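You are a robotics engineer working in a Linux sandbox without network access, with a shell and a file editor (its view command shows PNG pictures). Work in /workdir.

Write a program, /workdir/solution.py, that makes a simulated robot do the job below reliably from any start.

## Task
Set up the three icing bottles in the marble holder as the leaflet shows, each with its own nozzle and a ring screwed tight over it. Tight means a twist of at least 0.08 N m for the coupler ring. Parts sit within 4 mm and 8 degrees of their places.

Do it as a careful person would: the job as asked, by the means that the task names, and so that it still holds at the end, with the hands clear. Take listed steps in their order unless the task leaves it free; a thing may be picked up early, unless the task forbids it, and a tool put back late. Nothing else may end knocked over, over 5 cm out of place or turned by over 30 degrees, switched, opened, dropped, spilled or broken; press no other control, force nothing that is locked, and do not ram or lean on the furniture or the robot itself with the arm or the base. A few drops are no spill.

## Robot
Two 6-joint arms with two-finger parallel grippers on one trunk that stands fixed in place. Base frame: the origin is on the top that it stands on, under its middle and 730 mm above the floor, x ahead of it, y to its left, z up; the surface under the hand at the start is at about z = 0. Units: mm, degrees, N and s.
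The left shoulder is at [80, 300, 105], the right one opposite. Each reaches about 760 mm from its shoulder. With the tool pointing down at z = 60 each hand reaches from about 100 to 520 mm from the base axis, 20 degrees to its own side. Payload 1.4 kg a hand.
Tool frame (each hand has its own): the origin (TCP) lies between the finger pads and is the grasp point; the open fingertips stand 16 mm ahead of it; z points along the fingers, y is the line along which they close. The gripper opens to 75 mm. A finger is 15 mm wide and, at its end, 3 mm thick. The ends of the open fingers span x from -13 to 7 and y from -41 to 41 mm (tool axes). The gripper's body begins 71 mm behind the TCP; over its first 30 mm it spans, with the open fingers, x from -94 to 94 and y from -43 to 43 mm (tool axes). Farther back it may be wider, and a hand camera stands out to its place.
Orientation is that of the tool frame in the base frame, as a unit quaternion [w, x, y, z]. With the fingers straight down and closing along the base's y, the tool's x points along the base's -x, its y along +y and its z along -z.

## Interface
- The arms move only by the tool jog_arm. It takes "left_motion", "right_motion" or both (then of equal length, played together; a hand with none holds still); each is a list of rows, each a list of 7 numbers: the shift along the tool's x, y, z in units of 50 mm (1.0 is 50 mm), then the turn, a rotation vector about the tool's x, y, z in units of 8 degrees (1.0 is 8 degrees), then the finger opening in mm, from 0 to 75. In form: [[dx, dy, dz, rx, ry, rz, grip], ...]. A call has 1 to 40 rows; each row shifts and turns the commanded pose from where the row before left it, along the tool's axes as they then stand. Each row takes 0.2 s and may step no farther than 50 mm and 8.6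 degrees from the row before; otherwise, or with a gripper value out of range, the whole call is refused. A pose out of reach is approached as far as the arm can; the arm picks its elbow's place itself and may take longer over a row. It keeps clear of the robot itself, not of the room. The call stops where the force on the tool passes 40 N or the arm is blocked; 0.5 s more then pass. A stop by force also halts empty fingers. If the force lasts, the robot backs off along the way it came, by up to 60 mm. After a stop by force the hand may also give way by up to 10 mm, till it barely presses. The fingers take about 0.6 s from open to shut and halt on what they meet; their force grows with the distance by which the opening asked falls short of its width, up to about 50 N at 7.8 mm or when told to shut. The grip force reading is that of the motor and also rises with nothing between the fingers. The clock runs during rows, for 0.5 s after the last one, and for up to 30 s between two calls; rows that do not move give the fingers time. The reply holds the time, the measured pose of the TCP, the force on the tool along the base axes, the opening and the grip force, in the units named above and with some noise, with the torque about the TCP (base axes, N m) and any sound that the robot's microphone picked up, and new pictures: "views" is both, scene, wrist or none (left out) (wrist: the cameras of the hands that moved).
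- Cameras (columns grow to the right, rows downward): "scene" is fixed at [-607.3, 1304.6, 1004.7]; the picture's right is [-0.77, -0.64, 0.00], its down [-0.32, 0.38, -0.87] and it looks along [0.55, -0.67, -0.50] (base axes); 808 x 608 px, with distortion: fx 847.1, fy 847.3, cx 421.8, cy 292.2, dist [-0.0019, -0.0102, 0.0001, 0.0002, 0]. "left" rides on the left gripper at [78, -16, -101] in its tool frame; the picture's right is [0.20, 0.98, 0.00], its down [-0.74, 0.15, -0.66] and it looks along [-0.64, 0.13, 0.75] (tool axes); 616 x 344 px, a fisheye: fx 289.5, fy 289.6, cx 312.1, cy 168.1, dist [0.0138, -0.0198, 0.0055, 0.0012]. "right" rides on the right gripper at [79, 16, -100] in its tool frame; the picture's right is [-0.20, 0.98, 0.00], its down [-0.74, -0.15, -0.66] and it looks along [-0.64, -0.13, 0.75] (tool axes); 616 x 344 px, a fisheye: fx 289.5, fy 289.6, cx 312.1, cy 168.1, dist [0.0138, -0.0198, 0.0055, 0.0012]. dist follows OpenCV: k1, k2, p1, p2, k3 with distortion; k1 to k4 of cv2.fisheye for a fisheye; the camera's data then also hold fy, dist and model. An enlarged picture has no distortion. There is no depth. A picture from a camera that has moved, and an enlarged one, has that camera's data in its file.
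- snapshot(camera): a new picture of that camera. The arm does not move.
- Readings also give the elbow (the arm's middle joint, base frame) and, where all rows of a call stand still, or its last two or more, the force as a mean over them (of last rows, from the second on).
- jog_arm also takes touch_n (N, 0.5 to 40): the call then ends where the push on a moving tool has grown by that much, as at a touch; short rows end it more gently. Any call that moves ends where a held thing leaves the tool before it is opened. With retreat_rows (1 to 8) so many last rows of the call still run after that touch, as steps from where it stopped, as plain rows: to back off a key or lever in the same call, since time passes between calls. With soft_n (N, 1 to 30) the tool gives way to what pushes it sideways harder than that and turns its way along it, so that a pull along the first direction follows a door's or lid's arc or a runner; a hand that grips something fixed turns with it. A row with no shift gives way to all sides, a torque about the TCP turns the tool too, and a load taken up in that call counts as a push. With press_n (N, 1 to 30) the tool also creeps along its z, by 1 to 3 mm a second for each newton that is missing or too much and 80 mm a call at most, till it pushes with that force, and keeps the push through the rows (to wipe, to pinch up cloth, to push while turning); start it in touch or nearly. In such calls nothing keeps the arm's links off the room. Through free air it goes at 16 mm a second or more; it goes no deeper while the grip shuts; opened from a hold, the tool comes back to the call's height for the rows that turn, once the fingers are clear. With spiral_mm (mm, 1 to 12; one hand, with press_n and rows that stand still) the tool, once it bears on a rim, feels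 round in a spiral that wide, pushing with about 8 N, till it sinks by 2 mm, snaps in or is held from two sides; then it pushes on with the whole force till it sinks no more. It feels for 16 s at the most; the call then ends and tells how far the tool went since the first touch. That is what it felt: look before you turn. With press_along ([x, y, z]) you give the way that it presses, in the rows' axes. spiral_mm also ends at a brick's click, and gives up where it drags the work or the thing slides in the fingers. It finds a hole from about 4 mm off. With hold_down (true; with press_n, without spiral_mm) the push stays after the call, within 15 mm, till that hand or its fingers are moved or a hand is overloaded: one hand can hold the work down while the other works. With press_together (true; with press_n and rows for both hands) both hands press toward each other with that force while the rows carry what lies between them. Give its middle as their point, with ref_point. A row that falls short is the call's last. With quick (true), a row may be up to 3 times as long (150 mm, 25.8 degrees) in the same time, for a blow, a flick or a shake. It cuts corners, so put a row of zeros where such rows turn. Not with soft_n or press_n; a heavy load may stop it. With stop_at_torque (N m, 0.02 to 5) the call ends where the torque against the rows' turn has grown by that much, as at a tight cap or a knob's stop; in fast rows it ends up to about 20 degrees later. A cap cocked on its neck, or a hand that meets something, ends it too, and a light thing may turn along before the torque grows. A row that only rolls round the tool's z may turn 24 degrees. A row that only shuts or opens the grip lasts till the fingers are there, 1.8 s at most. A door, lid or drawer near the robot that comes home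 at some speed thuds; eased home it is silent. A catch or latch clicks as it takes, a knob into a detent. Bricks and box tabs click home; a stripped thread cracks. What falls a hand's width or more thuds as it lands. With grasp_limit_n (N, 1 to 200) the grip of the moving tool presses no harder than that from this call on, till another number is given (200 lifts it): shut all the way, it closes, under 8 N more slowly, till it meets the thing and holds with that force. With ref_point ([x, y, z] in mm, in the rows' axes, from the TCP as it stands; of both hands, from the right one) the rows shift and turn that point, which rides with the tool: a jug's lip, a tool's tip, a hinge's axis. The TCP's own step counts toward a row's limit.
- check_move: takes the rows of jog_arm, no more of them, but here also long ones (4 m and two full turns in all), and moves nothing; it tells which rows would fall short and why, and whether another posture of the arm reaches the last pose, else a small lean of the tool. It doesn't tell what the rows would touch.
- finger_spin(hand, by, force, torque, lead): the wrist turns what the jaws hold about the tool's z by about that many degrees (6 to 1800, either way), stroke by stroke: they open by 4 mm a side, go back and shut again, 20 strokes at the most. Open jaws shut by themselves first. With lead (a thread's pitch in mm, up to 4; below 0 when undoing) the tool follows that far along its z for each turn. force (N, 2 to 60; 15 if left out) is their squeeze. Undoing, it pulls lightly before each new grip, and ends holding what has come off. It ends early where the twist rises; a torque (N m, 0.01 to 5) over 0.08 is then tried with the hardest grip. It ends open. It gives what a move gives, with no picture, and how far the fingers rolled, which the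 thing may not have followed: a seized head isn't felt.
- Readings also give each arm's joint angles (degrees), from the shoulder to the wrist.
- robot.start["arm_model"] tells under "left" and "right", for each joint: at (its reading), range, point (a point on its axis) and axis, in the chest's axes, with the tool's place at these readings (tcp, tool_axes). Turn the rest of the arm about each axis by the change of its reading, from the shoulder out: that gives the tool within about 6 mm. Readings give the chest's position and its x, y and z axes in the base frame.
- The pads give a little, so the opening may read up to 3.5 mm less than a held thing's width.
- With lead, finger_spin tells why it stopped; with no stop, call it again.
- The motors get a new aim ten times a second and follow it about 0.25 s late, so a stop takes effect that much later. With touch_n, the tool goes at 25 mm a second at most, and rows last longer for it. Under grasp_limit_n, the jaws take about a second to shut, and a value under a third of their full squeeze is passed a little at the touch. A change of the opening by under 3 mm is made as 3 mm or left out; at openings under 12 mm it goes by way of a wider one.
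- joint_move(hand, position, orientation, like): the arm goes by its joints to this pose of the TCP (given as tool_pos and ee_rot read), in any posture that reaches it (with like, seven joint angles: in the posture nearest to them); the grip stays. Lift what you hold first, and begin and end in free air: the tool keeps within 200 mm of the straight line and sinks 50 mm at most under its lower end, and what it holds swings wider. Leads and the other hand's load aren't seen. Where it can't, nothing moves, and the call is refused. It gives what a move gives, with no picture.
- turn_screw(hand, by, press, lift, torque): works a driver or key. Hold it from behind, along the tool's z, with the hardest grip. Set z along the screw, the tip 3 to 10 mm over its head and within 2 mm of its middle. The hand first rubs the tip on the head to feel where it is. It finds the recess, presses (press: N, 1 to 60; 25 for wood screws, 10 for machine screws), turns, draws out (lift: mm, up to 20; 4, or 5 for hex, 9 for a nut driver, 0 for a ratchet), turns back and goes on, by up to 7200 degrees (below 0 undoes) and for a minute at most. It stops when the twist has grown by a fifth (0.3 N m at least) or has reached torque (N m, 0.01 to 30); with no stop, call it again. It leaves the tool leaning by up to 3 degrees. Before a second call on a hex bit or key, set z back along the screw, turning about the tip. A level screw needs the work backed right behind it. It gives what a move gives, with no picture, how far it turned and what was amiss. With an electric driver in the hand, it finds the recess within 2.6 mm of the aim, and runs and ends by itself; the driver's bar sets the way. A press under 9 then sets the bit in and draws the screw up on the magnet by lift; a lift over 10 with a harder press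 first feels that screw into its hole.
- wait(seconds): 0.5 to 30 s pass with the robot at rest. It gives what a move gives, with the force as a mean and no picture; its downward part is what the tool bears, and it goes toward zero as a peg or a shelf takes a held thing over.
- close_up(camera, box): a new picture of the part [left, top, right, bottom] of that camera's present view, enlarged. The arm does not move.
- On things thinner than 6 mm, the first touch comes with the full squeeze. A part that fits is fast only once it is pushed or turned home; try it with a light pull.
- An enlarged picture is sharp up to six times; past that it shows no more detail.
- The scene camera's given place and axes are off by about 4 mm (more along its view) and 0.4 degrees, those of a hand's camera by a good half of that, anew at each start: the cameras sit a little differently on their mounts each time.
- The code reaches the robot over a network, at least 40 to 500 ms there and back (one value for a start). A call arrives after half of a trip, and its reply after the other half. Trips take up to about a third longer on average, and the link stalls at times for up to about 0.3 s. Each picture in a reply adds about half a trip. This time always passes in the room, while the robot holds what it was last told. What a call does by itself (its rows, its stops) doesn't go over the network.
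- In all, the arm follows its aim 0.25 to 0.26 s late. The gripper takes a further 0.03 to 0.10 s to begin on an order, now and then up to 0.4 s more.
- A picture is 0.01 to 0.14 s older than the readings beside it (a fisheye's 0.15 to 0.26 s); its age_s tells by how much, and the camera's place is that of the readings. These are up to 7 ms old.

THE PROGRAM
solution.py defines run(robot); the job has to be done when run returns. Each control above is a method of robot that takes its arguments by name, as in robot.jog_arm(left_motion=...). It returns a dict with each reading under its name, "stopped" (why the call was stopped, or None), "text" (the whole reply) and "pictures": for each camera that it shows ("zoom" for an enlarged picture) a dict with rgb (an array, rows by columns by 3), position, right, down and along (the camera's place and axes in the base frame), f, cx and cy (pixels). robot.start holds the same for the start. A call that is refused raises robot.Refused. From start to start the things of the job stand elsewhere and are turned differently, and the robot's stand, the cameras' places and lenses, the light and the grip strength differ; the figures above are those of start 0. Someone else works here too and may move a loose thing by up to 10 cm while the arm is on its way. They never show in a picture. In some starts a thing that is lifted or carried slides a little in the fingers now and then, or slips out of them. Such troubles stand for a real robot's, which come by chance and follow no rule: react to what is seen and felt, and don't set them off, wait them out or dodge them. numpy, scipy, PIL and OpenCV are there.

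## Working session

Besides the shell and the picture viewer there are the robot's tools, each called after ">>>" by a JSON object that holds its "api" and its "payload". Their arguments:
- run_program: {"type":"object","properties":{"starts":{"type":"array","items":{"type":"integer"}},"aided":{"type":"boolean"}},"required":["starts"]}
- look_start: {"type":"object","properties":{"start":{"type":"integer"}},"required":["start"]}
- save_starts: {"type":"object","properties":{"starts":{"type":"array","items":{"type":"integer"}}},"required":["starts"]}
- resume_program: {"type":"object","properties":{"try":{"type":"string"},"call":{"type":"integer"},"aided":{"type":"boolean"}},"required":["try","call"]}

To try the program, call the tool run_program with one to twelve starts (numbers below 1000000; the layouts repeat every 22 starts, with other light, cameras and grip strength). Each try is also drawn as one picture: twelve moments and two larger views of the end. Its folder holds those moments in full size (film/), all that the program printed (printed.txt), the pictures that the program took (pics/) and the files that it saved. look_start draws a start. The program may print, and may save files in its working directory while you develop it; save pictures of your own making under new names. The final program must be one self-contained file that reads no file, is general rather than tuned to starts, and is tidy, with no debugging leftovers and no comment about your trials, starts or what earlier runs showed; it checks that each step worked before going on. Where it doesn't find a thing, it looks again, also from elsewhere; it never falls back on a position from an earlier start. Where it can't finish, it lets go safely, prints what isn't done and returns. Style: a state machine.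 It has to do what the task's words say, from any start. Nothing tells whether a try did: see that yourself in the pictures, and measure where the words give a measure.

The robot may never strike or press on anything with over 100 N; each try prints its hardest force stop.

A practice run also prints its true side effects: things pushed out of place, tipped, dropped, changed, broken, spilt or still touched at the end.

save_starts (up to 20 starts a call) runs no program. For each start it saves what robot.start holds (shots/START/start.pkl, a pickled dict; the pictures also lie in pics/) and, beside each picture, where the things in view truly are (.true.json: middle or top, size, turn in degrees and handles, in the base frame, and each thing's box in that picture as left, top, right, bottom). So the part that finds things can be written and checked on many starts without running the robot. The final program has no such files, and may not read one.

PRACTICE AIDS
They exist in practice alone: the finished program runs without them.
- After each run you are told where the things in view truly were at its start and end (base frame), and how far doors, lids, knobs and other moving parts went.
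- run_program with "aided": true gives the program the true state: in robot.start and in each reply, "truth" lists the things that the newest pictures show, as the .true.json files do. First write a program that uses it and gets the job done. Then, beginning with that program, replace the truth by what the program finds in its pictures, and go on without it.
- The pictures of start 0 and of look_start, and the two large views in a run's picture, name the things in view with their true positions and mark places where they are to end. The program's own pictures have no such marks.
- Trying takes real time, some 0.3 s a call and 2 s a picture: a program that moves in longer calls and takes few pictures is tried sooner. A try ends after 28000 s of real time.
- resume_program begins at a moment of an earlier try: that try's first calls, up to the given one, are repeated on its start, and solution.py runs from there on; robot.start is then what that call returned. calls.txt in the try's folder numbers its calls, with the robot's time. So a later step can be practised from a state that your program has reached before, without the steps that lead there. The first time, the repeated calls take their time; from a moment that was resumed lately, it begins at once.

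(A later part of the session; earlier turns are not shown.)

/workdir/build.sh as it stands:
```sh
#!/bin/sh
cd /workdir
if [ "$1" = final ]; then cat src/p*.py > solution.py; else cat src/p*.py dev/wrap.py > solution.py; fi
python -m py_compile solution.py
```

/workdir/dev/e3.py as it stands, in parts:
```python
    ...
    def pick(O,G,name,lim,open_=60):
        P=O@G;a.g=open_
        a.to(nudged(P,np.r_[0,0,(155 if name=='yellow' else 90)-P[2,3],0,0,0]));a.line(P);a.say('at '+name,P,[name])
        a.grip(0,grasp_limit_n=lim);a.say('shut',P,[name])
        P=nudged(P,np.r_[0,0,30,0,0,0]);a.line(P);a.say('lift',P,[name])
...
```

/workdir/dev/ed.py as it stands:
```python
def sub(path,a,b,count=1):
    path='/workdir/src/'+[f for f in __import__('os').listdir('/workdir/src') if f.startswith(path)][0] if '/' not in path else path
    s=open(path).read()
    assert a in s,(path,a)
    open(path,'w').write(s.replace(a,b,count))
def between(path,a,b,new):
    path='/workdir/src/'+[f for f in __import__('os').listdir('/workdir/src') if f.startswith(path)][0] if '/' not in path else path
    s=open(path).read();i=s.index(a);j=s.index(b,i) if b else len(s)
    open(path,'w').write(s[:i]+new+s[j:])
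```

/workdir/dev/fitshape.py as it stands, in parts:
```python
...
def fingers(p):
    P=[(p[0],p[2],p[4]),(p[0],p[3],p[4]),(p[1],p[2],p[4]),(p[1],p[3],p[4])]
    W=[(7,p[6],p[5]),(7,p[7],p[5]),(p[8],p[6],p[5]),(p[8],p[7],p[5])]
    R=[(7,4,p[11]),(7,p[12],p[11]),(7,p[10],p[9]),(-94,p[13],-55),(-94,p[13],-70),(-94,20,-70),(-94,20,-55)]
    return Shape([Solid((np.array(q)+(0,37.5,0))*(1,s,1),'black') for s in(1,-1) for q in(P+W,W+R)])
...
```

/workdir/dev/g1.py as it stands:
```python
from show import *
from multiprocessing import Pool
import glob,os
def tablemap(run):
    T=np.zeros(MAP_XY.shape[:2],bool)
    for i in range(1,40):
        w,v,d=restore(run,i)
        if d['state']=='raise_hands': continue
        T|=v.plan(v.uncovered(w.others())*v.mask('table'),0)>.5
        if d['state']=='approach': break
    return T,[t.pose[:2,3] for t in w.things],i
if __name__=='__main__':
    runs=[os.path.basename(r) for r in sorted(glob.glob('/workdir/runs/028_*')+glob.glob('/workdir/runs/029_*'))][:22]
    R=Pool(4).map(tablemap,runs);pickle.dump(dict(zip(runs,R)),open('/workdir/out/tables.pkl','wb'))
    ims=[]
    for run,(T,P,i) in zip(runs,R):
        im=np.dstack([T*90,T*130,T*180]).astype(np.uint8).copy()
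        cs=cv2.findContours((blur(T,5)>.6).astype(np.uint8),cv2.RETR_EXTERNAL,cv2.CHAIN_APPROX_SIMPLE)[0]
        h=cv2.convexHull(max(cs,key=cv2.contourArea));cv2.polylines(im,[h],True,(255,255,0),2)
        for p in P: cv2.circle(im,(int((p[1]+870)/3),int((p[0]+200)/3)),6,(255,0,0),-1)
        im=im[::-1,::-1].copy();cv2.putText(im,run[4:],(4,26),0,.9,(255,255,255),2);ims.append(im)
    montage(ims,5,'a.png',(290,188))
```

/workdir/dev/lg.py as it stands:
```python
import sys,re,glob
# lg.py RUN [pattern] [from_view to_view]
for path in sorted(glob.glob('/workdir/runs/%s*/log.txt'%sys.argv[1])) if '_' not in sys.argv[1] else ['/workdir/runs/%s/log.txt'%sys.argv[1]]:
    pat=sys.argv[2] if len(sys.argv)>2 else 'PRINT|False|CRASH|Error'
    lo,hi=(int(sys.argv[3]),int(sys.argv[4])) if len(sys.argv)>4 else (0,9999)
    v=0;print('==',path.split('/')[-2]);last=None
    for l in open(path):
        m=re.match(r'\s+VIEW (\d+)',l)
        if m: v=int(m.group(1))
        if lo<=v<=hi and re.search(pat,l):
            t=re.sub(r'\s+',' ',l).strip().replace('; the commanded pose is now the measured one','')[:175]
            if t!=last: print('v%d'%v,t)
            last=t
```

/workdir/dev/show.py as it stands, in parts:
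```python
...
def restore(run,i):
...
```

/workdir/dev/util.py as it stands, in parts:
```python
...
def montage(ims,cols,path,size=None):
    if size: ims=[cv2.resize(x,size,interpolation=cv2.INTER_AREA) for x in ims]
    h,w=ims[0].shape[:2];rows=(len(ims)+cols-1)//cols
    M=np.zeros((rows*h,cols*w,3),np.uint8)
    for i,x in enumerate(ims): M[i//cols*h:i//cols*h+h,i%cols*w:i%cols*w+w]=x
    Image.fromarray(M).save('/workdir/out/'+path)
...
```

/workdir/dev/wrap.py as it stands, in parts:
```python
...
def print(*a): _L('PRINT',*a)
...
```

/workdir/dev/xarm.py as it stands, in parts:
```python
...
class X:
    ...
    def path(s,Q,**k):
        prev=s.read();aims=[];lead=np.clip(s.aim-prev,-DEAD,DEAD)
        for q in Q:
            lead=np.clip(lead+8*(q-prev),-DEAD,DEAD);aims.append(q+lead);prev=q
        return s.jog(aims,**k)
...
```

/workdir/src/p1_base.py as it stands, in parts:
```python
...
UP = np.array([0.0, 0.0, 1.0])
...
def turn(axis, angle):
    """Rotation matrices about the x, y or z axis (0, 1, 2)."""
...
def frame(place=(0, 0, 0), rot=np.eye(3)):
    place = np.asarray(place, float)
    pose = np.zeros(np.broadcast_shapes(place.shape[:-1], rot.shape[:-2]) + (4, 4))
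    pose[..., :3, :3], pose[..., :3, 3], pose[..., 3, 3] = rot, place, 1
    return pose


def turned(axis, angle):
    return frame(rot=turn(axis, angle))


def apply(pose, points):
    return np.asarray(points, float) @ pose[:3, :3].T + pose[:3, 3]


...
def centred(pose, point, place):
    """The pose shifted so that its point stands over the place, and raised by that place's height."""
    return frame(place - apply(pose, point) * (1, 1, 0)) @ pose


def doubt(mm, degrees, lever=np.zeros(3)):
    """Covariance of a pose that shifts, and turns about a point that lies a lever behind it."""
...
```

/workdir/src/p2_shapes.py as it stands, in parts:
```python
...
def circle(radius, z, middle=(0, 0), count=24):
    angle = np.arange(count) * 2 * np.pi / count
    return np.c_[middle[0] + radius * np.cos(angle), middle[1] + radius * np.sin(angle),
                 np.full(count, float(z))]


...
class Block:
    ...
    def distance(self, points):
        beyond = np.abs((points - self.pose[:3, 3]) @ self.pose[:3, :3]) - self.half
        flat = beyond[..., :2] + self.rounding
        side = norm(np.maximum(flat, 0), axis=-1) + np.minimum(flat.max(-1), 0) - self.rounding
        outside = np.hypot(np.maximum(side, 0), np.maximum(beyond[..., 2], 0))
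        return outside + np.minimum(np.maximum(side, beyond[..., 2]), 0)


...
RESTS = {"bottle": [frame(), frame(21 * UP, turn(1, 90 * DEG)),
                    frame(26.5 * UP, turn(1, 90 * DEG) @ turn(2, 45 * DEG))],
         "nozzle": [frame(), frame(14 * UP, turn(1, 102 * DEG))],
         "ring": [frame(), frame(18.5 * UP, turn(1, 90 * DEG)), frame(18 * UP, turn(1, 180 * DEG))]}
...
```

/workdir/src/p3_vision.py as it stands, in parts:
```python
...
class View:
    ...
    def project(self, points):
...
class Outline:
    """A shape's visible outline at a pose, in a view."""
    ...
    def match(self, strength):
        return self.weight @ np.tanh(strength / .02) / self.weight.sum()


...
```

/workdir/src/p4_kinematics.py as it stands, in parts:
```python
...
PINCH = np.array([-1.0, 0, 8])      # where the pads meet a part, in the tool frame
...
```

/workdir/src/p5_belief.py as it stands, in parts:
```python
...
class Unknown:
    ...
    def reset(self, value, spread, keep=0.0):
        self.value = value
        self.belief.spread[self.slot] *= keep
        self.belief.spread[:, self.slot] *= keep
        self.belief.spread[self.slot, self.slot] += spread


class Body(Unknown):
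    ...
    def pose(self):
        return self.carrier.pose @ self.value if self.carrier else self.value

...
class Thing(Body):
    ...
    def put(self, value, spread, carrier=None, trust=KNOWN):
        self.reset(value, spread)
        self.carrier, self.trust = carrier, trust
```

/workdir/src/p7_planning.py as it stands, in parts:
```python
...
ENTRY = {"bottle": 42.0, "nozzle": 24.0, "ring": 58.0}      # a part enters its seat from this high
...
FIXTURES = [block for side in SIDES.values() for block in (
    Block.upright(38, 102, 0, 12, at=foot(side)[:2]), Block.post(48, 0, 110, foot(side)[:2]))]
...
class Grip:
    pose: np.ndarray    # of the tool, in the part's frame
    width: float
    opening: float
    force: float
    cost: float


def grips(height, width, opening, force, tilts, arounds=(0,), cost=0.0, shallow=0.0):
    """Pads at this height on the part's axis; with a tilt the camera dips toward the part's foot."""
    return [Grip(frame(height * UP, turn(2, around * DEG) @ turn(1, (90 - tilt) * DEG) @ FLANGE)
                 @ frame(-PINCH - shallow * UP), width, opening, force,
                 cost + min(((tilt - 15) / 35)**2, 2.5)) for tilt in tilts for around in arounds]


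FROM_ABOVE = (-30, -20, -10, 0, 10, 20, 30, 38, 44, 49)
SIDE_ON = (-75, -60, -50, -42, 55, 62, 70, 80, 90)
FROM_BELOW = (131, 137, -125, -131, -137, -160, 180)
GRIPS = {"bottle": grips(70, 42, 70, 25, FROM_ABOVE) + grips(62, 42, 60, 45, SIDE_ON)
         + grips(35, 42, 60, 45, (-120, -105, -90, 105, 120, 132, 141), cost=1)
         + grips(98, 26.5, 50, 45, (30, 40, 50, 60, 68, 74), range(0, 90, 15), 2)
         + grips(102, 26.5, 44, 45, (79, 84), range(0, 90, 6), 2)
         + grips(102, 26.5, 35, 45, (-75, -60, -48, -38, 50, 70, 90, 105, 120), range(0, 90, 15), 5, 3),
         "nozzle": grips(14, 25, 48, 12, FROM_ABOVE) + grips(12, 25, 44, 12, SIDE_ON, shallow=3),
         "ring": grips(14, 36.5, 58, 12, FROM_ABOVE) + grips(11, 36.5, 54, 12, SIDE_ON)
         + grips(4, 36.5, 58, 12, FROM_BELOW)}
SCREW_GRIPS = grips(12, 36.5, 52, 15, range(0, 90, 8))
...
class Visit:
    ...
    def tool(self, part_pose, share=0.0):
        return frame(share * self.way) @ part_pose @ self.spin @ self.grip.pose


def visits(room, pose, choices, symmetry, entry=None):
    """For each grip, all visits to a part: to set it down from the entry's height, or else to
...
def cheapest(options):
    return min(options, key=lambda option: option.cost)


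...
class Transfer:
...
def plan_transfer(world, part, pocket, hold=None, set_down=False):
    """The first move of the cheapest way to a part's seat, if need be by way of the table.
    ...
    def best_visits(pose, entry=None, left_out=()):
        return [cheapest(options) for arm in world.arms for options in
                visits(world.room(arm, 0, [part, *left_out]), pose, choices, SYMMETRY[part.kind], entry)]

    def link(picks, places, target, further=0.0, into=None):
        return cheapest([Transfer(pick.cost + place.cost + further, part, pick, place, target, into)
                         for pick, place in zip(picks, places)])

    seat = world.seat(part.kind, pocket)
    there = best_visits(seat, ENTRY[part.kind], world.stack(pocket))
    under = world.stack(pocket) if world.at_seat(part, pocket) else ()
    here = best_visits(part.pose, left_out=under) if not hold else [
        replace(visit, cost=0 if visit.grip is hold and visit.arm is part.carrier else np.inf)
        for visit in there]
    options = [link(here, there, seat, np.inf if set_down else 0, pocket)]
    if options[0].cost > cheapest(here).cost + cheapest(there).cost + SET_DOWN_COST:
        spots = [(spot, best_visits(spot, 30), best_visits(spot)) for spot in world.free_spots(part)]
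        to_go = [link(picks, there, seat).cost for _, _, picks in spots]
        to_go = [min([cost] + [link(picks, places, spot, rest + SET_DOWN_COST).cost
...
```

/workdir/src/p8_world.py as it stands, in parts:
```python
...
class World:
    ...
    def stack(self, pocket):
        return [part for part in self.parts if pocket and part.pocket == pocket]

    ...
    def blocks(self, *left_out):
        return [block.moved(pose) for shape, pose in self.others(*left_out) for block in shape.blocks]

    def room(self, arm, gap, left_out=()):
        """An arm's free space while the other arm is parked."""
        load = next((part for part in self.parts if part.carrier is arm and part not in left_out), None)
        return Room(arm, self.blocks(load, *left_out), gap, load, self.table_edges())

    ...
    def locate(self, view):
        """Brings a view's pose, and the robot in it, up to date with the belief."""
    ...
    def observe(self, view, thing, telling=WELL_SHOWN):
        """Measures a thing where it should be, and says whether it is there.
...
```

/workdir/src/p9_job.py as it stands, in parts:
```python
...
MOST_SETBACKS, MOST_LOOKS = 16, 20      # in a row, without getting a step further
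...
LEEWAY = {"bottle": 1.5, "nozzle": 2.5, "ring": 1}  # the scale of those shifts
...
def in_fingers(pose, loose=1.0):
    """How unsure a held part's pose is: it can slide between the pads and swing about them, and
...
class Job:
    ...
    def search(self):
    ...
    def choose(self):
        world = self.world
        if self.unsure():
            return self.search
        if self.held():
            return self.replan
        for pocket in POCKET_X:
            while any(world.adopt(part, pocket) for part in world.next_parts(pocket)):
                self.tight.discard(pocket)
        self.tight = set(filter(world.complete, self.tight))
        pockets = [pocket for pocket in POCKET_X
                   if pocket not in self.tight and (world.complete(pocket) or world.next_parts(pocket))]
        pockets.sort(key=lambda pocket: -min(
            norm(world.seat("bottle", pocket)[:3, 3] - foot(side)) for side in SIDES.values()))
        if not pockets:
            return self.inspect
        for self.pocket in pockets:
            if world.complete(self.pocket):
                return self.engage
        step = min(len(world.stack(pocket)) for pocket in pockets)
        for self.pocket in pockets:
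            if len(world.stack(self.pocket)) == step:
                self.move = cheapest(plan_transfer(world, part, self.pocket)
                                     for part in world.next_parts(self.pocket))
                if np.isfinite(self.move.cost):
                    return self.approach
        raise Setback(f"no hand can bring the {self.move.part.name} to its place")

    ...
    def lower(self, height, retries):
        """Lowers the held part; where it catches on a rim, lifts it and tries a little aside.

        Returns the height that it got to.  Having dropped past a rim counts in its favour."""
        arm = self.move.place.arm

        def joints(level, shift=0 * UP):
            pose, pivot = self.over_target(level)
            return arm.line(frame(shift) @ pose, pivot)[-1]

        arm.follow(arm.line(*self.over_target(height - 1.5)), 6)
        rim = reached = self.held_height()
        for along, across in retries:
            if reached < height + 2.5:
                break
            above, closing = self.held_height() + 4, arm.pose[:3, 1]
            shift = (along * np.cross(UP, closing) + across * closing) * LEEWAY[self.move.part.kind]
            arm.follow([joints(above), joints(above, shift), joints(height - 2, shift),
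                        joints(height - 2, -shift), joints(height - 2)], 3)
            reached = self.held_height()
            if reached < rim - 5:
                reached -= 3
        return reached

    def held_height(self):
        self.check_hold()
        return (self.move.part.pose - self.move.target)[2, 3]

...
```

```bash
cd /workdir/dev && export OMP_NUM_THREADS=1; python lg.py 033_start103 '#|silver|pink|STATE' 52 58 | cut -c1-130; python lg.py 033_start103 'silver|PRINT' 64 99 | cut -c1-110 | head -14;  grep PRINT ../runs/033_start103/log.txt | uniq -c; rm -f ../out/a.png; python show.py 033_start103 53 54 55 56 64 66
```

```text
== 033_start103
v52 OBS silver nozzle T True m0.94 s1.00 p1.00 z1.7 d191 [ 2.7 1.4 -0.1] y0 lean 0/0
v52 #195 459s r 6rows [98.1, 52.0, 32.1] F [-0.6, -0.3, -0.1] Tz 0.02 gap 48.1
v52 #196 461s r 4rows [95.3, 56.2, 22.2] F [0.3, 0.4, 0.0] Tz 0.02 gap 48.1
v52 #197 462s r 3rows [95.2, 57.0, 22.1] F [0.3, 0.2, 0.1] Tz 0.06 gap 48.1
v52 #198 463s r 3rows [94.9, 57.0, 22.0] F [0.5, -1.2, 1.7] Tz 0.05 gap 48.1
v52 #199 465s r 3rows [95.0, 57.4, 22.0] F [0.2, 0.6, 0.6] Tz 0.01 gap 48.1
v52 STATE grasp call 199 cpu 49
v52 #200 468s r 4rows [95.4, 59.5, 22.4] F [-0.7, -0.4, 0.3] Tz 0.03 gap 24.8
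v52 #201 470s r 6rows [96.1, 64.1, 62.4] F [1.1, 1.7, 0.2] Tz 0.0 gap 24.8
v52 #202 471s r 1rows [96.0, 64.0, 62.4] F [-0.1, 0.9, 0.0] Tz 0.06 gap 24.8
v53 OBS silver nozzle H True m0.89 s0.86 p0.89 z1.5 d142 [ 3.7 -1.4 3.6] y0 lean 1/1
v53 STATE carry call 202 cpu 49 silver nozzle right tilt 30 w25 cost 0.6 -> pink [483.1 -30.8 112. ]
v53 #203 476s r 19rows [480.5, -29.9, 163.6] F [0.1, 0.1, 0.3] Tz -0.02 gap 24.8
v53 #204 477s r 1rows [480.5, -29.9, 163.7] F [-0.1, 0.3, -0.7] Tz -0.04 gap 24.8
v54 OBS silver nozzle H True m0.80 s0.83 p0.88 z0.4 d147 [ 6.8 3.6 -2.8] y0 lean 1/1
v54 OBS pink bottle P True m0.85 s0.61 p1.00 z1.2 d236 [5.4 2. 0. ] y-0 lean 0/0
v54 STATE insert call 204 cpu 50
v54 #205 479s r 4rows [474.4, -36.3, 148.0] F [2.2, 0.8, 1.2] Tz 0.03 gap 24.8
v54 #206 480s r 3rows [473.9, -37.0, 149.2] F [0.6, 0.0, -0.3] Tz -0.01 gap 24.8
v54 #207 482s r 3rows [473.0, -37.5, 149.9] F [-2.7, -2.3, -1.0] Tz 0.01 gap 24.8
v54 #208 483s r 3rows [473.2, -36.9, 152.1] F [1.1, 0.6, 0.7] Tz 0.01 gap 24.8
v54 #209 484s r 3rows [474.1, -39.3, 151.7] F [0.6, -0.5, -0.3] Tz -0.02 gap 24.8
v54 #210 485s r 1rows [474.1, -39.3, 151.7] F [-1.3, -0.7, 0.2] Tz 0.0 gap 24.8
v55 OBS silver nozzle H True m0.80 s0.79 p0.88 z1.2 d148 [ 9.5 4.1 -2.5] y0 lean 2/1
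v55 OBS pink bottle P True m0.88 s0.57 p0.94 z1.1 d233 [5.4 2. 0. ] y0 lean 0/0
v55 #211 488s r 6rows [474.4, -38.1, 137.7] F [0.4, -1.4, 1.0] Tz 0.01 gap 24.8
v55 #212 491s r 13rows [476.0, -38.6, 135.6] F [0.0, 0.1, 2.9] Tz 0.05 gap 22.9
v55 #213 495s r 12rows [474.6, -37.0, 136.7] F [-0.5, 0.7, -0.3] Tz 0.03 gap 22.9
v55 #214 499s r 16rows [474.2, -38.7, 135.3] F [-1.0, -0.5, 3.6] Tz 0.03 gap 22.9
v55 #215 502s r 12rows [473.4, -37.8, 135.5] F [-1.1, -1.3, 1.9] Tz 0.02 gap 22.9
v55 #216 505s r 12rows [474.6, -38.3, 135.9] F [-0.9, -1.1, 0.8] Tz 0.01 gap 22.9
v55 #217 509s r 15rows [475.3, -36.2, 136.7] F [-0.1, 0.8, 1.8] Tz -0.02 gap 22.9
v55 #218 512s r 15rows [473.3, -38.1, 135.3] F [1.1, 0.1, 3.8] Tz 0.0 gap 22.9
v55 #219 516s r 14rows [473.0, -37.6, 135.4] F [0.1, 0.5, 2.3] Tz -0.02 gap 22.9
v55 STATE release call 219 cpu 51
v55 #220 518s r 4rows [473.3, -37.9, 135.2] F [-1.1, -0.6, 0.0] Tz -0.03 gap 42.9 SOUND thud
v55 #221 520s r 5rows [473.3, -37.5, 161.3] F [-0.6, -1.1, -0.6] Tz -0.01 gap 42.9
v55 STATE verify call 221 cpu 51
v55 #222 520s r 1rows [473.3, -37.5, 161.3] F [-0.8, 0.2, -1.0] Tz -0.01 gap 42.9
v56 OBS pink bottle P True m0.76 s0.34 p1.00 z0.8 d243 [ 5.4 1.1 -0. ] y2 lean 0/0
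v56 OBS silver nozzle H False m0.39 s0.87 p1.00 z3.2 d165 [ 42.4 -47.9 123. ] y0 lean 0/103
v56 #223 526s r 20rows [223.3, -392.4, 292.0] F [-1.3, -0.8, -0.1] Tz 0.0 gap 42.9
v56 #224 531s l 19rows [404.6, -35.5, 313.5] F [1.7, -0.6, 0.4] Tz 0.01 gap 59.9
v56 #225 532s l 1rows [404.6, -35.5, 313.4] F [1.7, -0.4, 1.7] Tz -0.01 gap 59.9
v57 OBS silver nozzle H None m0.46 s0.33 p1.00 z3.8 d263 [ 42.4 -47.9 123. ] y0 lean 0/103
v57 #226 538s l 20rows [228.0, 388.4, 291.4] F [-0.5, 1.5, -0.3] Tz -0.01 gap 59.9
v57 #227 542s r 19rows [475.0, -70.8, 222.5] F [1.2, 0.2, 0.2] Tz 0.03 gap 42.9
v57 #228 544s r 1rows [475.1, -70.8, 222.4] F [-0.6, -0.2, -0.1] Tz 0.01 gap 42.9
v58 OBS pink bottle P True m0.74 s0.37 p1.00 z0.7 d293 [ 5.3 1. -0. ] y2 lean 0/0
v58 OBS silver nozzle H False m0.37 s0.86 p1.00 z3.3 d214 [ 42.3 -48. 123. ] y0 lean 0/103
v58 PRINT Setback in verify: the silver nozzle does not sit in its place
v58 STATE recover call 228 cpu 54
v58 #229 545s l 3rows [228.1, 388.3, 291.4] F [-0.1, -0.3, 0.0] Tz -0.04 gap 59.9
v58 #230 547s r 3rows [475.2, -70.9, 222.5] F [-0.1, -0.4, 0.3] Tz 0.03 gap 42.9
v58 STATE search call 230 cpu 54
v58 #231 552s r 19rows [225.0, -394.5, 289.7] F [-0.2, 0.2, -0.1] Tz 0.02 gap 42.9
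v58 #232 557s l 21rows [485.8, 13.7, 363.3] F [0.0, 0.0, 0.0] Tz -0.03 gap 59.9
v58 #233 558s l 1rows [485.9, 13.7, 363.2] F [-0.8, 0.4, -0.9] Tz -0.01 gap 59.9
== 033_start103
v64 FOUND silver nozzle m0.75 s1.00 [465. 24.6 14. ] [ 5.3 2.1 -0.3] y0 lean 102/103
v65 OBS silver nozzle T True m0.81 s1.00 p1.00 z0.7 d298 [3.7 3.4 0.6] y0 lean 101/103
v66 OBS silver nozzle T True m0.63 s1.00 p1.00 z1.0 d332 [4. 3.2 0.4] y0 lean 103/103
v67 OBS silver nozzle T True m0.79 s1.00 p1.00 z1.9 d283 [ 4.7 2.5 -0.3] y0 lean 102/103
v67 PRINT Setback in choose: no hand can bring the silver nozzle to its place
v68 OBS silver nozzle T True m0.86 s0.62 p1.00 z1.8 d303 [4.8 2.6 0.5] y0 lean 103/103
v68 PRINT Setback in choose: no hand can bring the silver nozzle to its place
v69 OBS silver nozzle T True m0.89 s0.64 p1.00 z1.1 d364 [4.8 2.8 0.4] y0 lean 103/103
v69 PRINT Setback in choose: no hand can bring the silver nozzle to its place
v70 OBS silver nozzle T False m0.51 s1.00 p1.00 z1.7 d286 [4.8 2.7 0.4] y0 lean 103/103
v73 FOUND silver nozzle m0.77 s0.95 [462.1 26.4 12.7] [ 3.9 -0.5 -0.6] y0 lean 99/103
v74 OBS silver nozzle T True m0.77 s1.00 p1.00 z2.4 d339 [5.1 1.3 0.9] y0 lean 100/103
v74 PRINT Setback in choose: no hand can bring the silver nozzle to its place
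      1 PRINT Setback in verify: the silver nozzle does not sit in its place
     15 PRINT Setback in choose: no hand can bring the silver nozzle to its place
      1 PRINT Not done, pink: its nozzle is not on, its ring is not on
      1 PRINT Not done, yellow: its ring is not on
      1 PRINT Not done, green: its ring is not on
```

View /workdir/out/a.png

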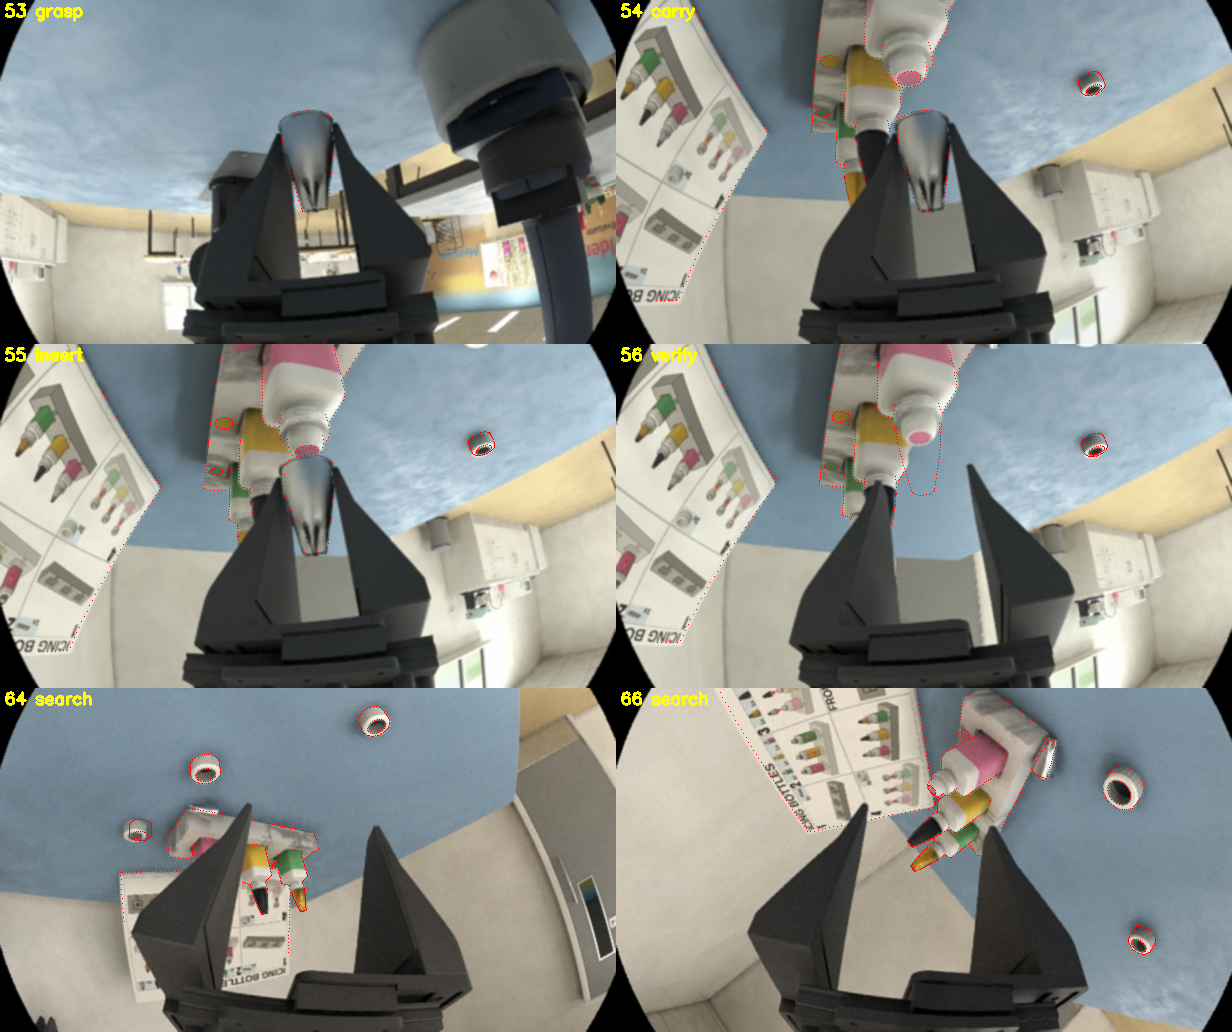

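```bash
cd /workdir/dev && export OMP_NUM_THREADS=1 && cat > g3.py <<'E'
from show import *
import glob,os,re
def pri(pose,across,axial,deg=5):
    ax=np.r_[pose[:3,2],0,0,0]*axial
    return doubt((across,.5,across),(1.5,deg,1.5),pose[:3,3]-PINCH)+np.outer(ax,ax)
P={'nominal':None,'now':in_fingers,'1.2/2.5':lambda p:pri(p,1.2,2.5),'.8/2.5':lambda p:pri(p,.8,2.5),'1.2/1.2':lambda p:pri(p,1.2,1.2,3)}
rows=[]
for r in sorted(glob.glob('/workdir/runs/02[89]_*')+glob.glob('/workdir/runs/03[03]_*')):
    run=os.path.basename(r);st=None;jobs=[]
    for l in open(r+'/log.txt'):
        m=re.match(r'STATE (\w+)',l)
        if m:
            st=m[1]
            if st=='approach': name=re.search(r'cpu \d+ (.*?) (left|right)',l)[1];pk=re.search(r'-> (\w+)',l)[1];g=None
            if st=='recover': g=None
            if st=='release' and g and pk!='None' and 'nozzle' in name: jobs.append((name,pk,g,last))
        m=re.match(r'  VIEW (\d+)',l)
        if m:
            last=int(m[1])
            if st=='grasp': g=last
    for name,pk,g,i in jobs:
        w,v,d=restore(run,g);hold=next(p for p in w.parts if p.name==name).value;e=[]
        w,v,d=restore(run,i);p=next(p for p in w.parts if p.name==name);b=w.stack(pk)[0]
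        for t in [w.holder]+[q for q in w.parts if q.pocket]: w.observe(v,t)
        T=lambda th:next((t['centre'] for t in d['truth'] if all(k in t['name'] for k in th.name.split())),None)
        if T(p) is None or T(b) is None: continue
        S,V=w.belief.spread.copy(),[u.value.copy() for u in w.belief.unknowns]
        for k,f in P.items():
            w.belief.spread=S.copy()
            for u,x in zip(w.belief.unknowns,V): u.value=x.copy()
            w.locate(v);p.reset(hold,(f or in_fingers)(hold));ok=w.observe(v,p) if f else True
            x=(p.middle-b.middle)-(np.array(T(p))-T(b));c=p.carrier.pose[:3,1]
            e.append([x@np.cross(UP,c),x@c,x[2],bool(ok)])
        rows.append((run,name,i,np.array(e)))
pickle.dump(rows,open('../out/g3.pkl','wb'))
for n in('silver','black','gold'):
    E=np.array([r[3] for r in rows if n in r[1]]);print(n,len(E))
    for j,k in enumerate(P): print('  %-8s'%k,'mean',E[:,j,:3].mean(0),'sd',E[:,j,:3].std(0),'max',np.abs(E[:,j,:3]).max(0),'ok %.2f'%E[:,j,3].mean())
E
timeout 560 python g3.py
```

```text
silver 35
  nominal  mean [-0.58  0.03 -0.45] sd [1.74 0.56 1.49] max [4.57 1.06 2.92] ok 1.00
  now      mean [-0.59  0.04 -0.26] sd [1.85 0.55 1.27] max [4.68 1.1  4.1 ] ok 1.00
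  1.2/2.5  mean [-0.28  0.02 -0.02] sd [1.72 0.55 1.14] max [4.42 1.11 3.96] ok 1.00
  .8/2.5   mean [-0.26  0.02 -0.02] sd [1.72 0.55 1.16] max [4.29 1.12 3.87] ok 1.00
  1.2/1.2  mean [-0.61  0.03 -0.2 ] sd [1.71 0.55 1.18] max [4.65 1.11 3.91] ok 1.00
black 36
  nominal  mean [-0.92  0.27 -0.37] sd [1.27 0.61 1.14] max [3.21 1.94 3.58] ok 1.00
  now      mean [-0.1   0.27  0.39] sd [0.79 0.61 0.46] max [1.88 1.89 1.64] ok 1.00
  1.2/2.5  mean [-0.41  0.28  0.26] sd [0.89 0.62 0.48] max [2.26 1.92 1.29] ok 1.00
  .8/2.5   mean [-0.57  0.28  0.19] sd [1.02 0.62 0.5 ] max [2.58 1.93 1.26] ok 1.00
  1.2/1.2  mean [-0.53  0.28  0.17] sd [0.86 0.62 0.47] max [2.35 1.93 1.14] ok 1.00
gold 36
  nominal  mean [-1.23  0.05 -0.97] sd [1.39 0.53 0.96] max [3.97 1.38 2.75] ok 1.00
  now      mean [-0.85  0.07 -0.07] sd [0.82 0.53 0.58] max [2.68 1.36 1.18] ok 1.00
  1.2/2.5  mean [-0.96  0.07 -0.11] sd [1.   0.54 0.67] max [3.26 1.37 1.6 ] ok 1.00
  .8/2.5   mean [-1.01  0.07 -0.13] sd [1.18 0.54 0.73] max [3.54 1.38 1.86] ok 1.00
  1.2/1.2  mean [-1.09  0.07 -0.22] sd [0.93 0.54 0.66] max [3.3  1.39 1.71] ok 1.00
```

```bash
cd /workdir/dev && export OMP_NUM_THREADS=1 && rm -f ../out/a.png && cat > g4.py <<'E'
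from show import *
rows=[r for r in pickle.load(open('../out/g3.pkl','rb')) if 'silver' in r[1]]
rows.sort(key=lambda r:r[3][1,0]);print(np.array([r[3][1,0] for r in rows]).round(1));print(np.array([r[3][0,0] for r in rows]).round(1))
ims=[]
for run,name,i,e in rows[:4]+rows[-4:]:
    w,v,d=restore(run,i);p=next(p for p in w.parts if p.name==name);b=w.stack('pink')[0]
    for t in [w.holder]+[q for q in w.parts if q.pocket]: w.observe(v,t)
    p.reset(p.value,in_fingers(p.value));w.observe(v,p)
    T=lambda th:next((t['centre'] for t in d['truth'] if all(k in t['name'] for k in th.name.split())),None)
    x=(p.middle-b.middle)-(np.array(T(p))-T(b));c=v.project(p.middle).astype(int);K=3
    im=cv2.resize(d['pic']['rgb'][c[1]-70:c[1]+60,c[0]-50:c[0]+50],None,fx=K,fy=K,interpolation=cv2.INTER_CUBIC)
    for pose,col in((p.pose,(255,0,0)),(frame(-x)@p.pose,(0,255,0))):
        for q in Outline(v,p.shape,pose,[]).pixels[::2]: cv2.circle(im,tuple(((q-c+(50,70)+.5)*K).astype(int).tolist()),1,col,-1)
    cv2.putText(im,'%s %.1f'%(run[4:],x@np.cross(UP,p.carrier.pose[:3,1])),(4,16),0,.55,(255,255,0),2);ims.append(im)
montage(ims,4,'a.png')
E
python g4.py
```

```text
[-4.7 -4.4 -2.8 -2.8 -2.6 -2.4 -2.2 -2.1 -1.8 -1.6 -1.3 -1.3 -1.2 -0.9 -0.8 -0.6 -0.5 -0.5 -0.3 -0.3 -0.1 -0.   0.1  0.2  0.2  0.4  0.4  0.5  0.5  0.8  0.9  0.9  1.5  3.5  4.7]
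[-4.6 -3.8 -2.   0.5 -1.3 -2.2 -1.5 -0.1  0.8 -1.2 -0.8 -1.  -2.1 -1.7  0.5 -1.7 -0.9 -3.9 -0.1 -1.1 -0.  -1.8 -0.2 -1.8  0.1  0.9  1.1  0.5 -1.6  2.6  1.   0.1  0.7  3.5  2.6]
```

View /workdir/out/a.png

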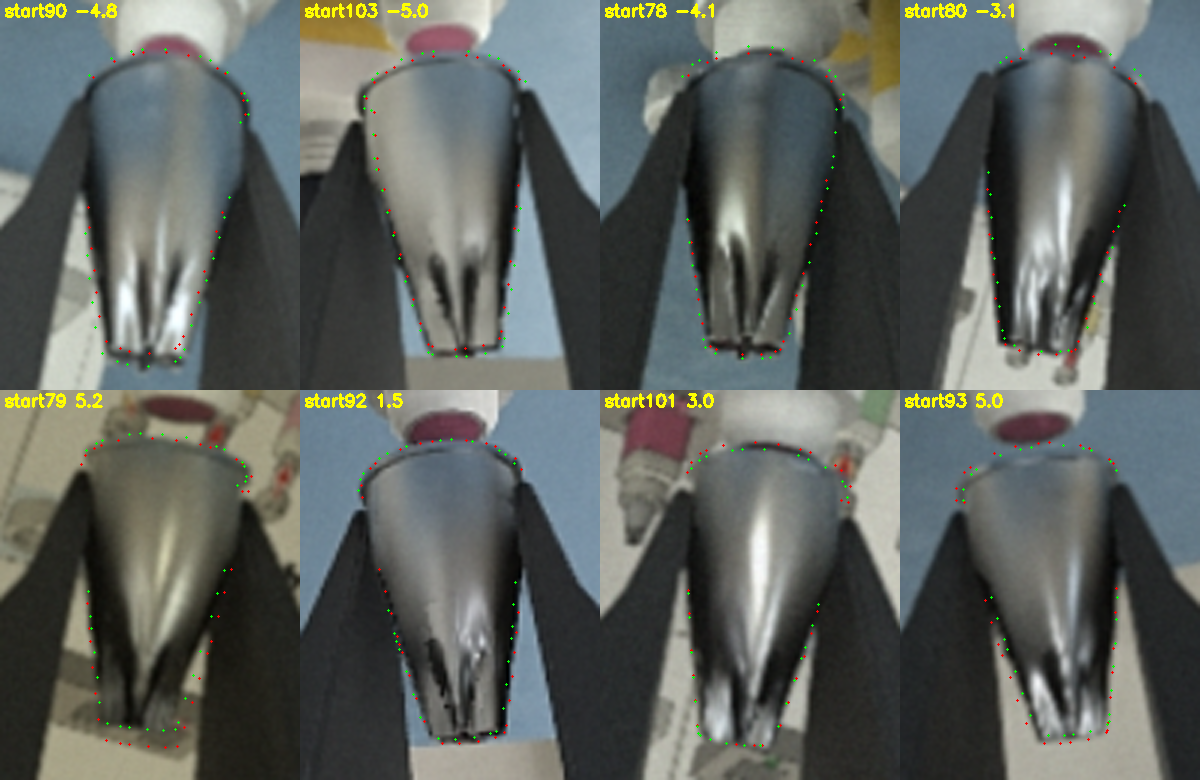

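```bash
cd /workdir/dev && export OMP_NUM_THREADS=1 && cat > g5.py <<'E'
from show import *
import glob,os,re
def pri(pose,across,axial,deg=5):
    ax=np.r_[pose[:3,2],0,0,0]*axial
    return doubt((across,.3,across),(.7,deg,.7),pose[:3,3]-PINCH)+np.outer(ax,ax)
P={'now':None,'.3/2':lambda p:pri(p,.3,2,3),'.3/.7':lambda p:pri(p,.3,.7,1.5)}
rows=[]
for r in sorted(glob.glob('/workdir/runs/02[34689]_*')+glob.glob('/workdir/runs/03[03]_*')):
    run=os.path.basename(r);st=None;jobs=[];g=None
    for l in open(r+'/log.txt'):
        m=re.match(r'STATE (\w+)',l)
        if m:
            st=m[1]
            if st=='approach': name=re.search(r'cpu \d+ (.*?) (left|right)',l)[1];pk=re.search(r'-> (\w+)',l)[1];g=[]
            if st=='recover': g=None
            if st=='release' and g and pk!='None':
                if abs(gaps[-1]-gaps[0])>.5 or (len(gaps)>7 and 'nozzle' in name): print(run,name,last,gaps[0],gaps[-1],len(gaps))
                if 'silver' in name: jobs.append((name,pk,g))
        m=re.match(r'  VIEW (\d+)',l)
        if m:
            last=int(m[1]);gaps=[gap] if last>1 else []
            if st in('grasp','carry','insert') and g is not None: g.append(last)
        m=re.search(r'gap ([\d.]+)',l)
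        if m:
            gap=float(m[1])
            if st=='insert': gaps.append(gap)
    for name,pk,g in jobs:
        e=[]
        if not os.path.exists(r+'/views/%03d.pkl'%g[0]): continue
        for k,f in P.items():
            for i in (g if f else [g[0],g[-1]]):
                w,v,d=restore(run,i);p=next(p for p in w.parts if p.name==name);b=w.stack(pk)[0]
                if i==g[0]: hold=p.value
                if i==g[0] or not f: p.reset(hold,in_fingers(hold))
                else: p.reset(val,S+f(val))
                ok=w.observe(v,p);val,S=p.value,w.belief.spread[p.slot,p.slot].copy()
            for t in [w.holder]+[q for q in w.parts if q.pocket]: w.observe(v,t)
            T=lambda th:next((t['centre'] for t in d['truth'] if all(k in t['name'] for k in th.name.split())),None)
            if T(p) is None or T(b) is None: break
            x=(p.middle-b.middle)-(np.array(T(p))-T(b));c=p.carrier.pose[:3,1]
            e.append([x@np.cross(UP,c),x@c,x[2],bool(ok)])
        else: rows.append(e)
E=np.array(rows);print(len(E))
for j,k in enumerate(P): print('  %-8s'%k,'mean',E[:,j,:3].mean(0),'sd',E[:,j,:3].std(0),'max',np.abs(E[:,j,:3]).max(0),'>3: %d'%(abs(E[:,j,0])>3).sum(),'ok %.2f'%E[:,j,3].mean())
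E
timeout 570 python g5.py
```

```text
023_start45 black nozzle 49 25.1 22.8 2
023_start46 silver nozzle 50 25.0 23.0 4
023_start48 black nozzle 79 23.2 23.2 9
023_start56 black nozzle 64 23.1 23.1 10
033_start103 silver nozzle 55 24.8 22.9 10
64
  now      mean [-0.63  0.01 -0.32] sd [1.74 0.54 1.25] max [4.88 1.1  4.1 ] >3: 7 ok 1.00
  .3/2     mean [-0.76  0.04 -0.43] sd [1.83 0.55 1.36] max [6.71 1.21 4.62] >3: 8 ok 1.00
  .3/.7    mean [-0.76  0.04 -0.37] sd [1.78 0.54 1.34] max [6.71 1.22 4.6 ] >3: 7 ok 1.00
```

```bash
cd /workdir/dev && grep -c "end_grips" ../src/p7*; python - <<'E'
from ed import *
sub('p7','''    force: float
    cost: float

''','''    force: float
    cost: float
    seats: bool = True  # whether the part can be put on its seat from this grip

''')
sub('p7','''FROM_ABOVE = (''','''def end_grips(kind, length, height):
    """From end to end, for a part that lies so close to something that no finger fits beside it."""
    middle = inv(RESTS[kind][1]) @ frame((length / 2, 0, 0))
    return [replace(grip, pose=middle @ grip.pose, seats=False)
            for grip in grips(height, length, length + 20, 12, (-28, -14, 0, 22, 38, 49), (90, 270), 8)]


FROM_ABOVE = (''')
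sub('p7','''grips(12, 25, 44, 12, SIDE_ON, shallow=3),''','''grips(12, 25, 44, 12, SIDE_ON, shallow=3)
         + end_grips("nozzle", 42.5, 10.5),''')
sub('p7','''+ grips(4, 36.5, 58, 12, FROM_BELOW)}''','''+ grips(4, 36.5, 58, 12, FROM_BELOW) + end_grips("ring", 18, 27)}''')
sub('p7','''    there = best_visits(seat, ENTRY[part.kind], world.stack(pocket))
''','''    there = [visit if visit.grip.seats else replace(visit, cost=np.inf)
             for visit in best_visits(seat, ENTRY[part.kind], world.stack(pocket))]
''')
sub('p9','''        Returns the height that it got to.  Having dropped past a rim counts in its favour."""
        arm = self.move.place.arm
''','''        Returns the height that it got to, or infinity if it has caught and shifted in the fingers.
        Having dropped past a rim counts in its favour."""
        arm = self.move.place.arm
        width, leeway = arm.gap, LEEWAY[self.move.part.kind] * (-1)**self.jams
''')
sub('p9','''                break
            above, closing = self.held_height() + 4, arm.pose[:3, 1]
            shift = (along * np.cross(UP, closing) + across * closing) * LEEWAY[self.move.part.kind]
''','''                break
            if abs(arm.gap - width) > 1:
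                return np.inf
            above, closing = self.held_height() + 4, arm.pose[:3, 1]
            shift = (along * np.cross(UP, closing) + across * closing) * leeway
''')
sub('p9','''        step = min(len(world.stack(pocket)) for pocket in pockets)
        for self.pocket in pockets:
            if len(world.stack(self.pocket)) == step:
''','''        # The leaflet's steps go in their order, unless a part turns out to be stuck.
        step = min(len(world.stack(pocket)) for pocket in pockets)
        for self.pocket in pockets:
            if len(world.stack(self.pocket)) == step or self.setbacks > MOST_SETBACKS // 2:
''')
sub('p9','''        step = min(len(world.stack(pocket)) for pocket in pockets)
        for self.pocket in pockets:
            if len(world.stack(self.pocket)) == step or self.setbacks > MOST_SETBACKS // 2:
''','''        steps = {pocket: len(world.stack(pocket)) for pocket in pockets}
        for self.pocket in sorted(pockets, key=steps.get):
            if steps[self.pocket] == min(steps.values()) or self.setbacks > MOST_SETBACKS // 2:
''')
E
cd .. && ./build.sh && awk 'length>110' src/*.py; cd dev; export OMP_NUM_THREADS=1; cat > g6.py <<'E'
from show import *
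from g1 import tablemap
def tell(m): return 'cost %.1f pick %.1f %s w%.1f -> %s'%(m.cost,m.pick.cost,m.pick.arm.name,m.pick.grip.width,m.pocket)
T=tablemap('033_start103')[0]
for i in(67,74):
    w,v,d=restore('033_start103',i);w.table=T;p=w.parts[-1];t=time.time();m=plan_transfer(w,p,'pink');print(p.name,p.pose[:3,2],tell(m),m.pick.tool(p.pose)[:3,:3].T.ravel(),'%.0fs'%(time.time()-t))
rng=np.random.default_rng(1);res=[]
for run,i in(('033_start103',67),('033_start107',56),('033_start109',60),('033_start110',50),('033_start119',60)):
    w,v,d=restore(run,i);p=w.parts[-1];p.pocket=None;r=[]
    for k in range(30):
        side=rng.choice([0,1,1,1,2,3,3,3]);n=turn(2,side*np.pi/2)[:,0];h=(140,46)[side%2];o=(46,140)[side%2]
        pose=turned(2,(side+1)*np.pi/2+rng.choice([0,np.pi])+rng.uniform(-.6,.6))@RESTS['nozzle'][1]
        pose=centred(pose,p.shape.middle,np.cross(UP,n)*rng.uniform(-o,o));pose=frame(n*(h-(apply(pose,p.shape.points)@n).min()))@pose
        p.put(w.holder.pose@pose,doubt(1,1))
        if min(b.distance(p.middle) for b in w.blocks(p,w.holder)+FIXTURES)<18: continue
        V=[cheapest(o) for a in w.arms for o in visits(w.room(a,0,[p]),p.pose,GRIPS['nozzle'],24)]
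        r.append((min(v.cost for v in V if v.grip.seats),min(v.cost for v in V)))
    r=np.array(r);print(run,len(r),'none before',np.isinf(r[:,0]).sum(),'after',np.isinf(r[:,1]).sum(),'median',np.median(r,0),'end used',(r[:,1]<r[:,0]).sum())
E
timeout 570 python g6.py
```

```text
0
silver nozzle [-0.93 -0.28 -0.23] cost 31.9 pick 11.8 right w42.5 -> None [ 0.24 -0.96 -0.15 -0.97 -0.24 -0.03 -0.01  0.15 -0.99] 3s
silver nozzle [-0.87 -0.48 -0.16] cost 31.2 pick 11.2 left w42.5 -> None [-0.24  0.66 -0.71  0.94  0.34  0.01  0.25 -0.67 -0.7 ] 4s
033_start103 29 none before 29 after 20 median [inf inf] end used 9
033_start107 30 none before 30 after 25 median [inf inf] end used 5
033_start109 30 none before 30 after 17 median [inf inf] end used 13
033_start110 30 none before 30 after 11 median [  inf 22.49] end used 19
033_start119 30 none before 30 after 21 median [inf inf] end used 9
```

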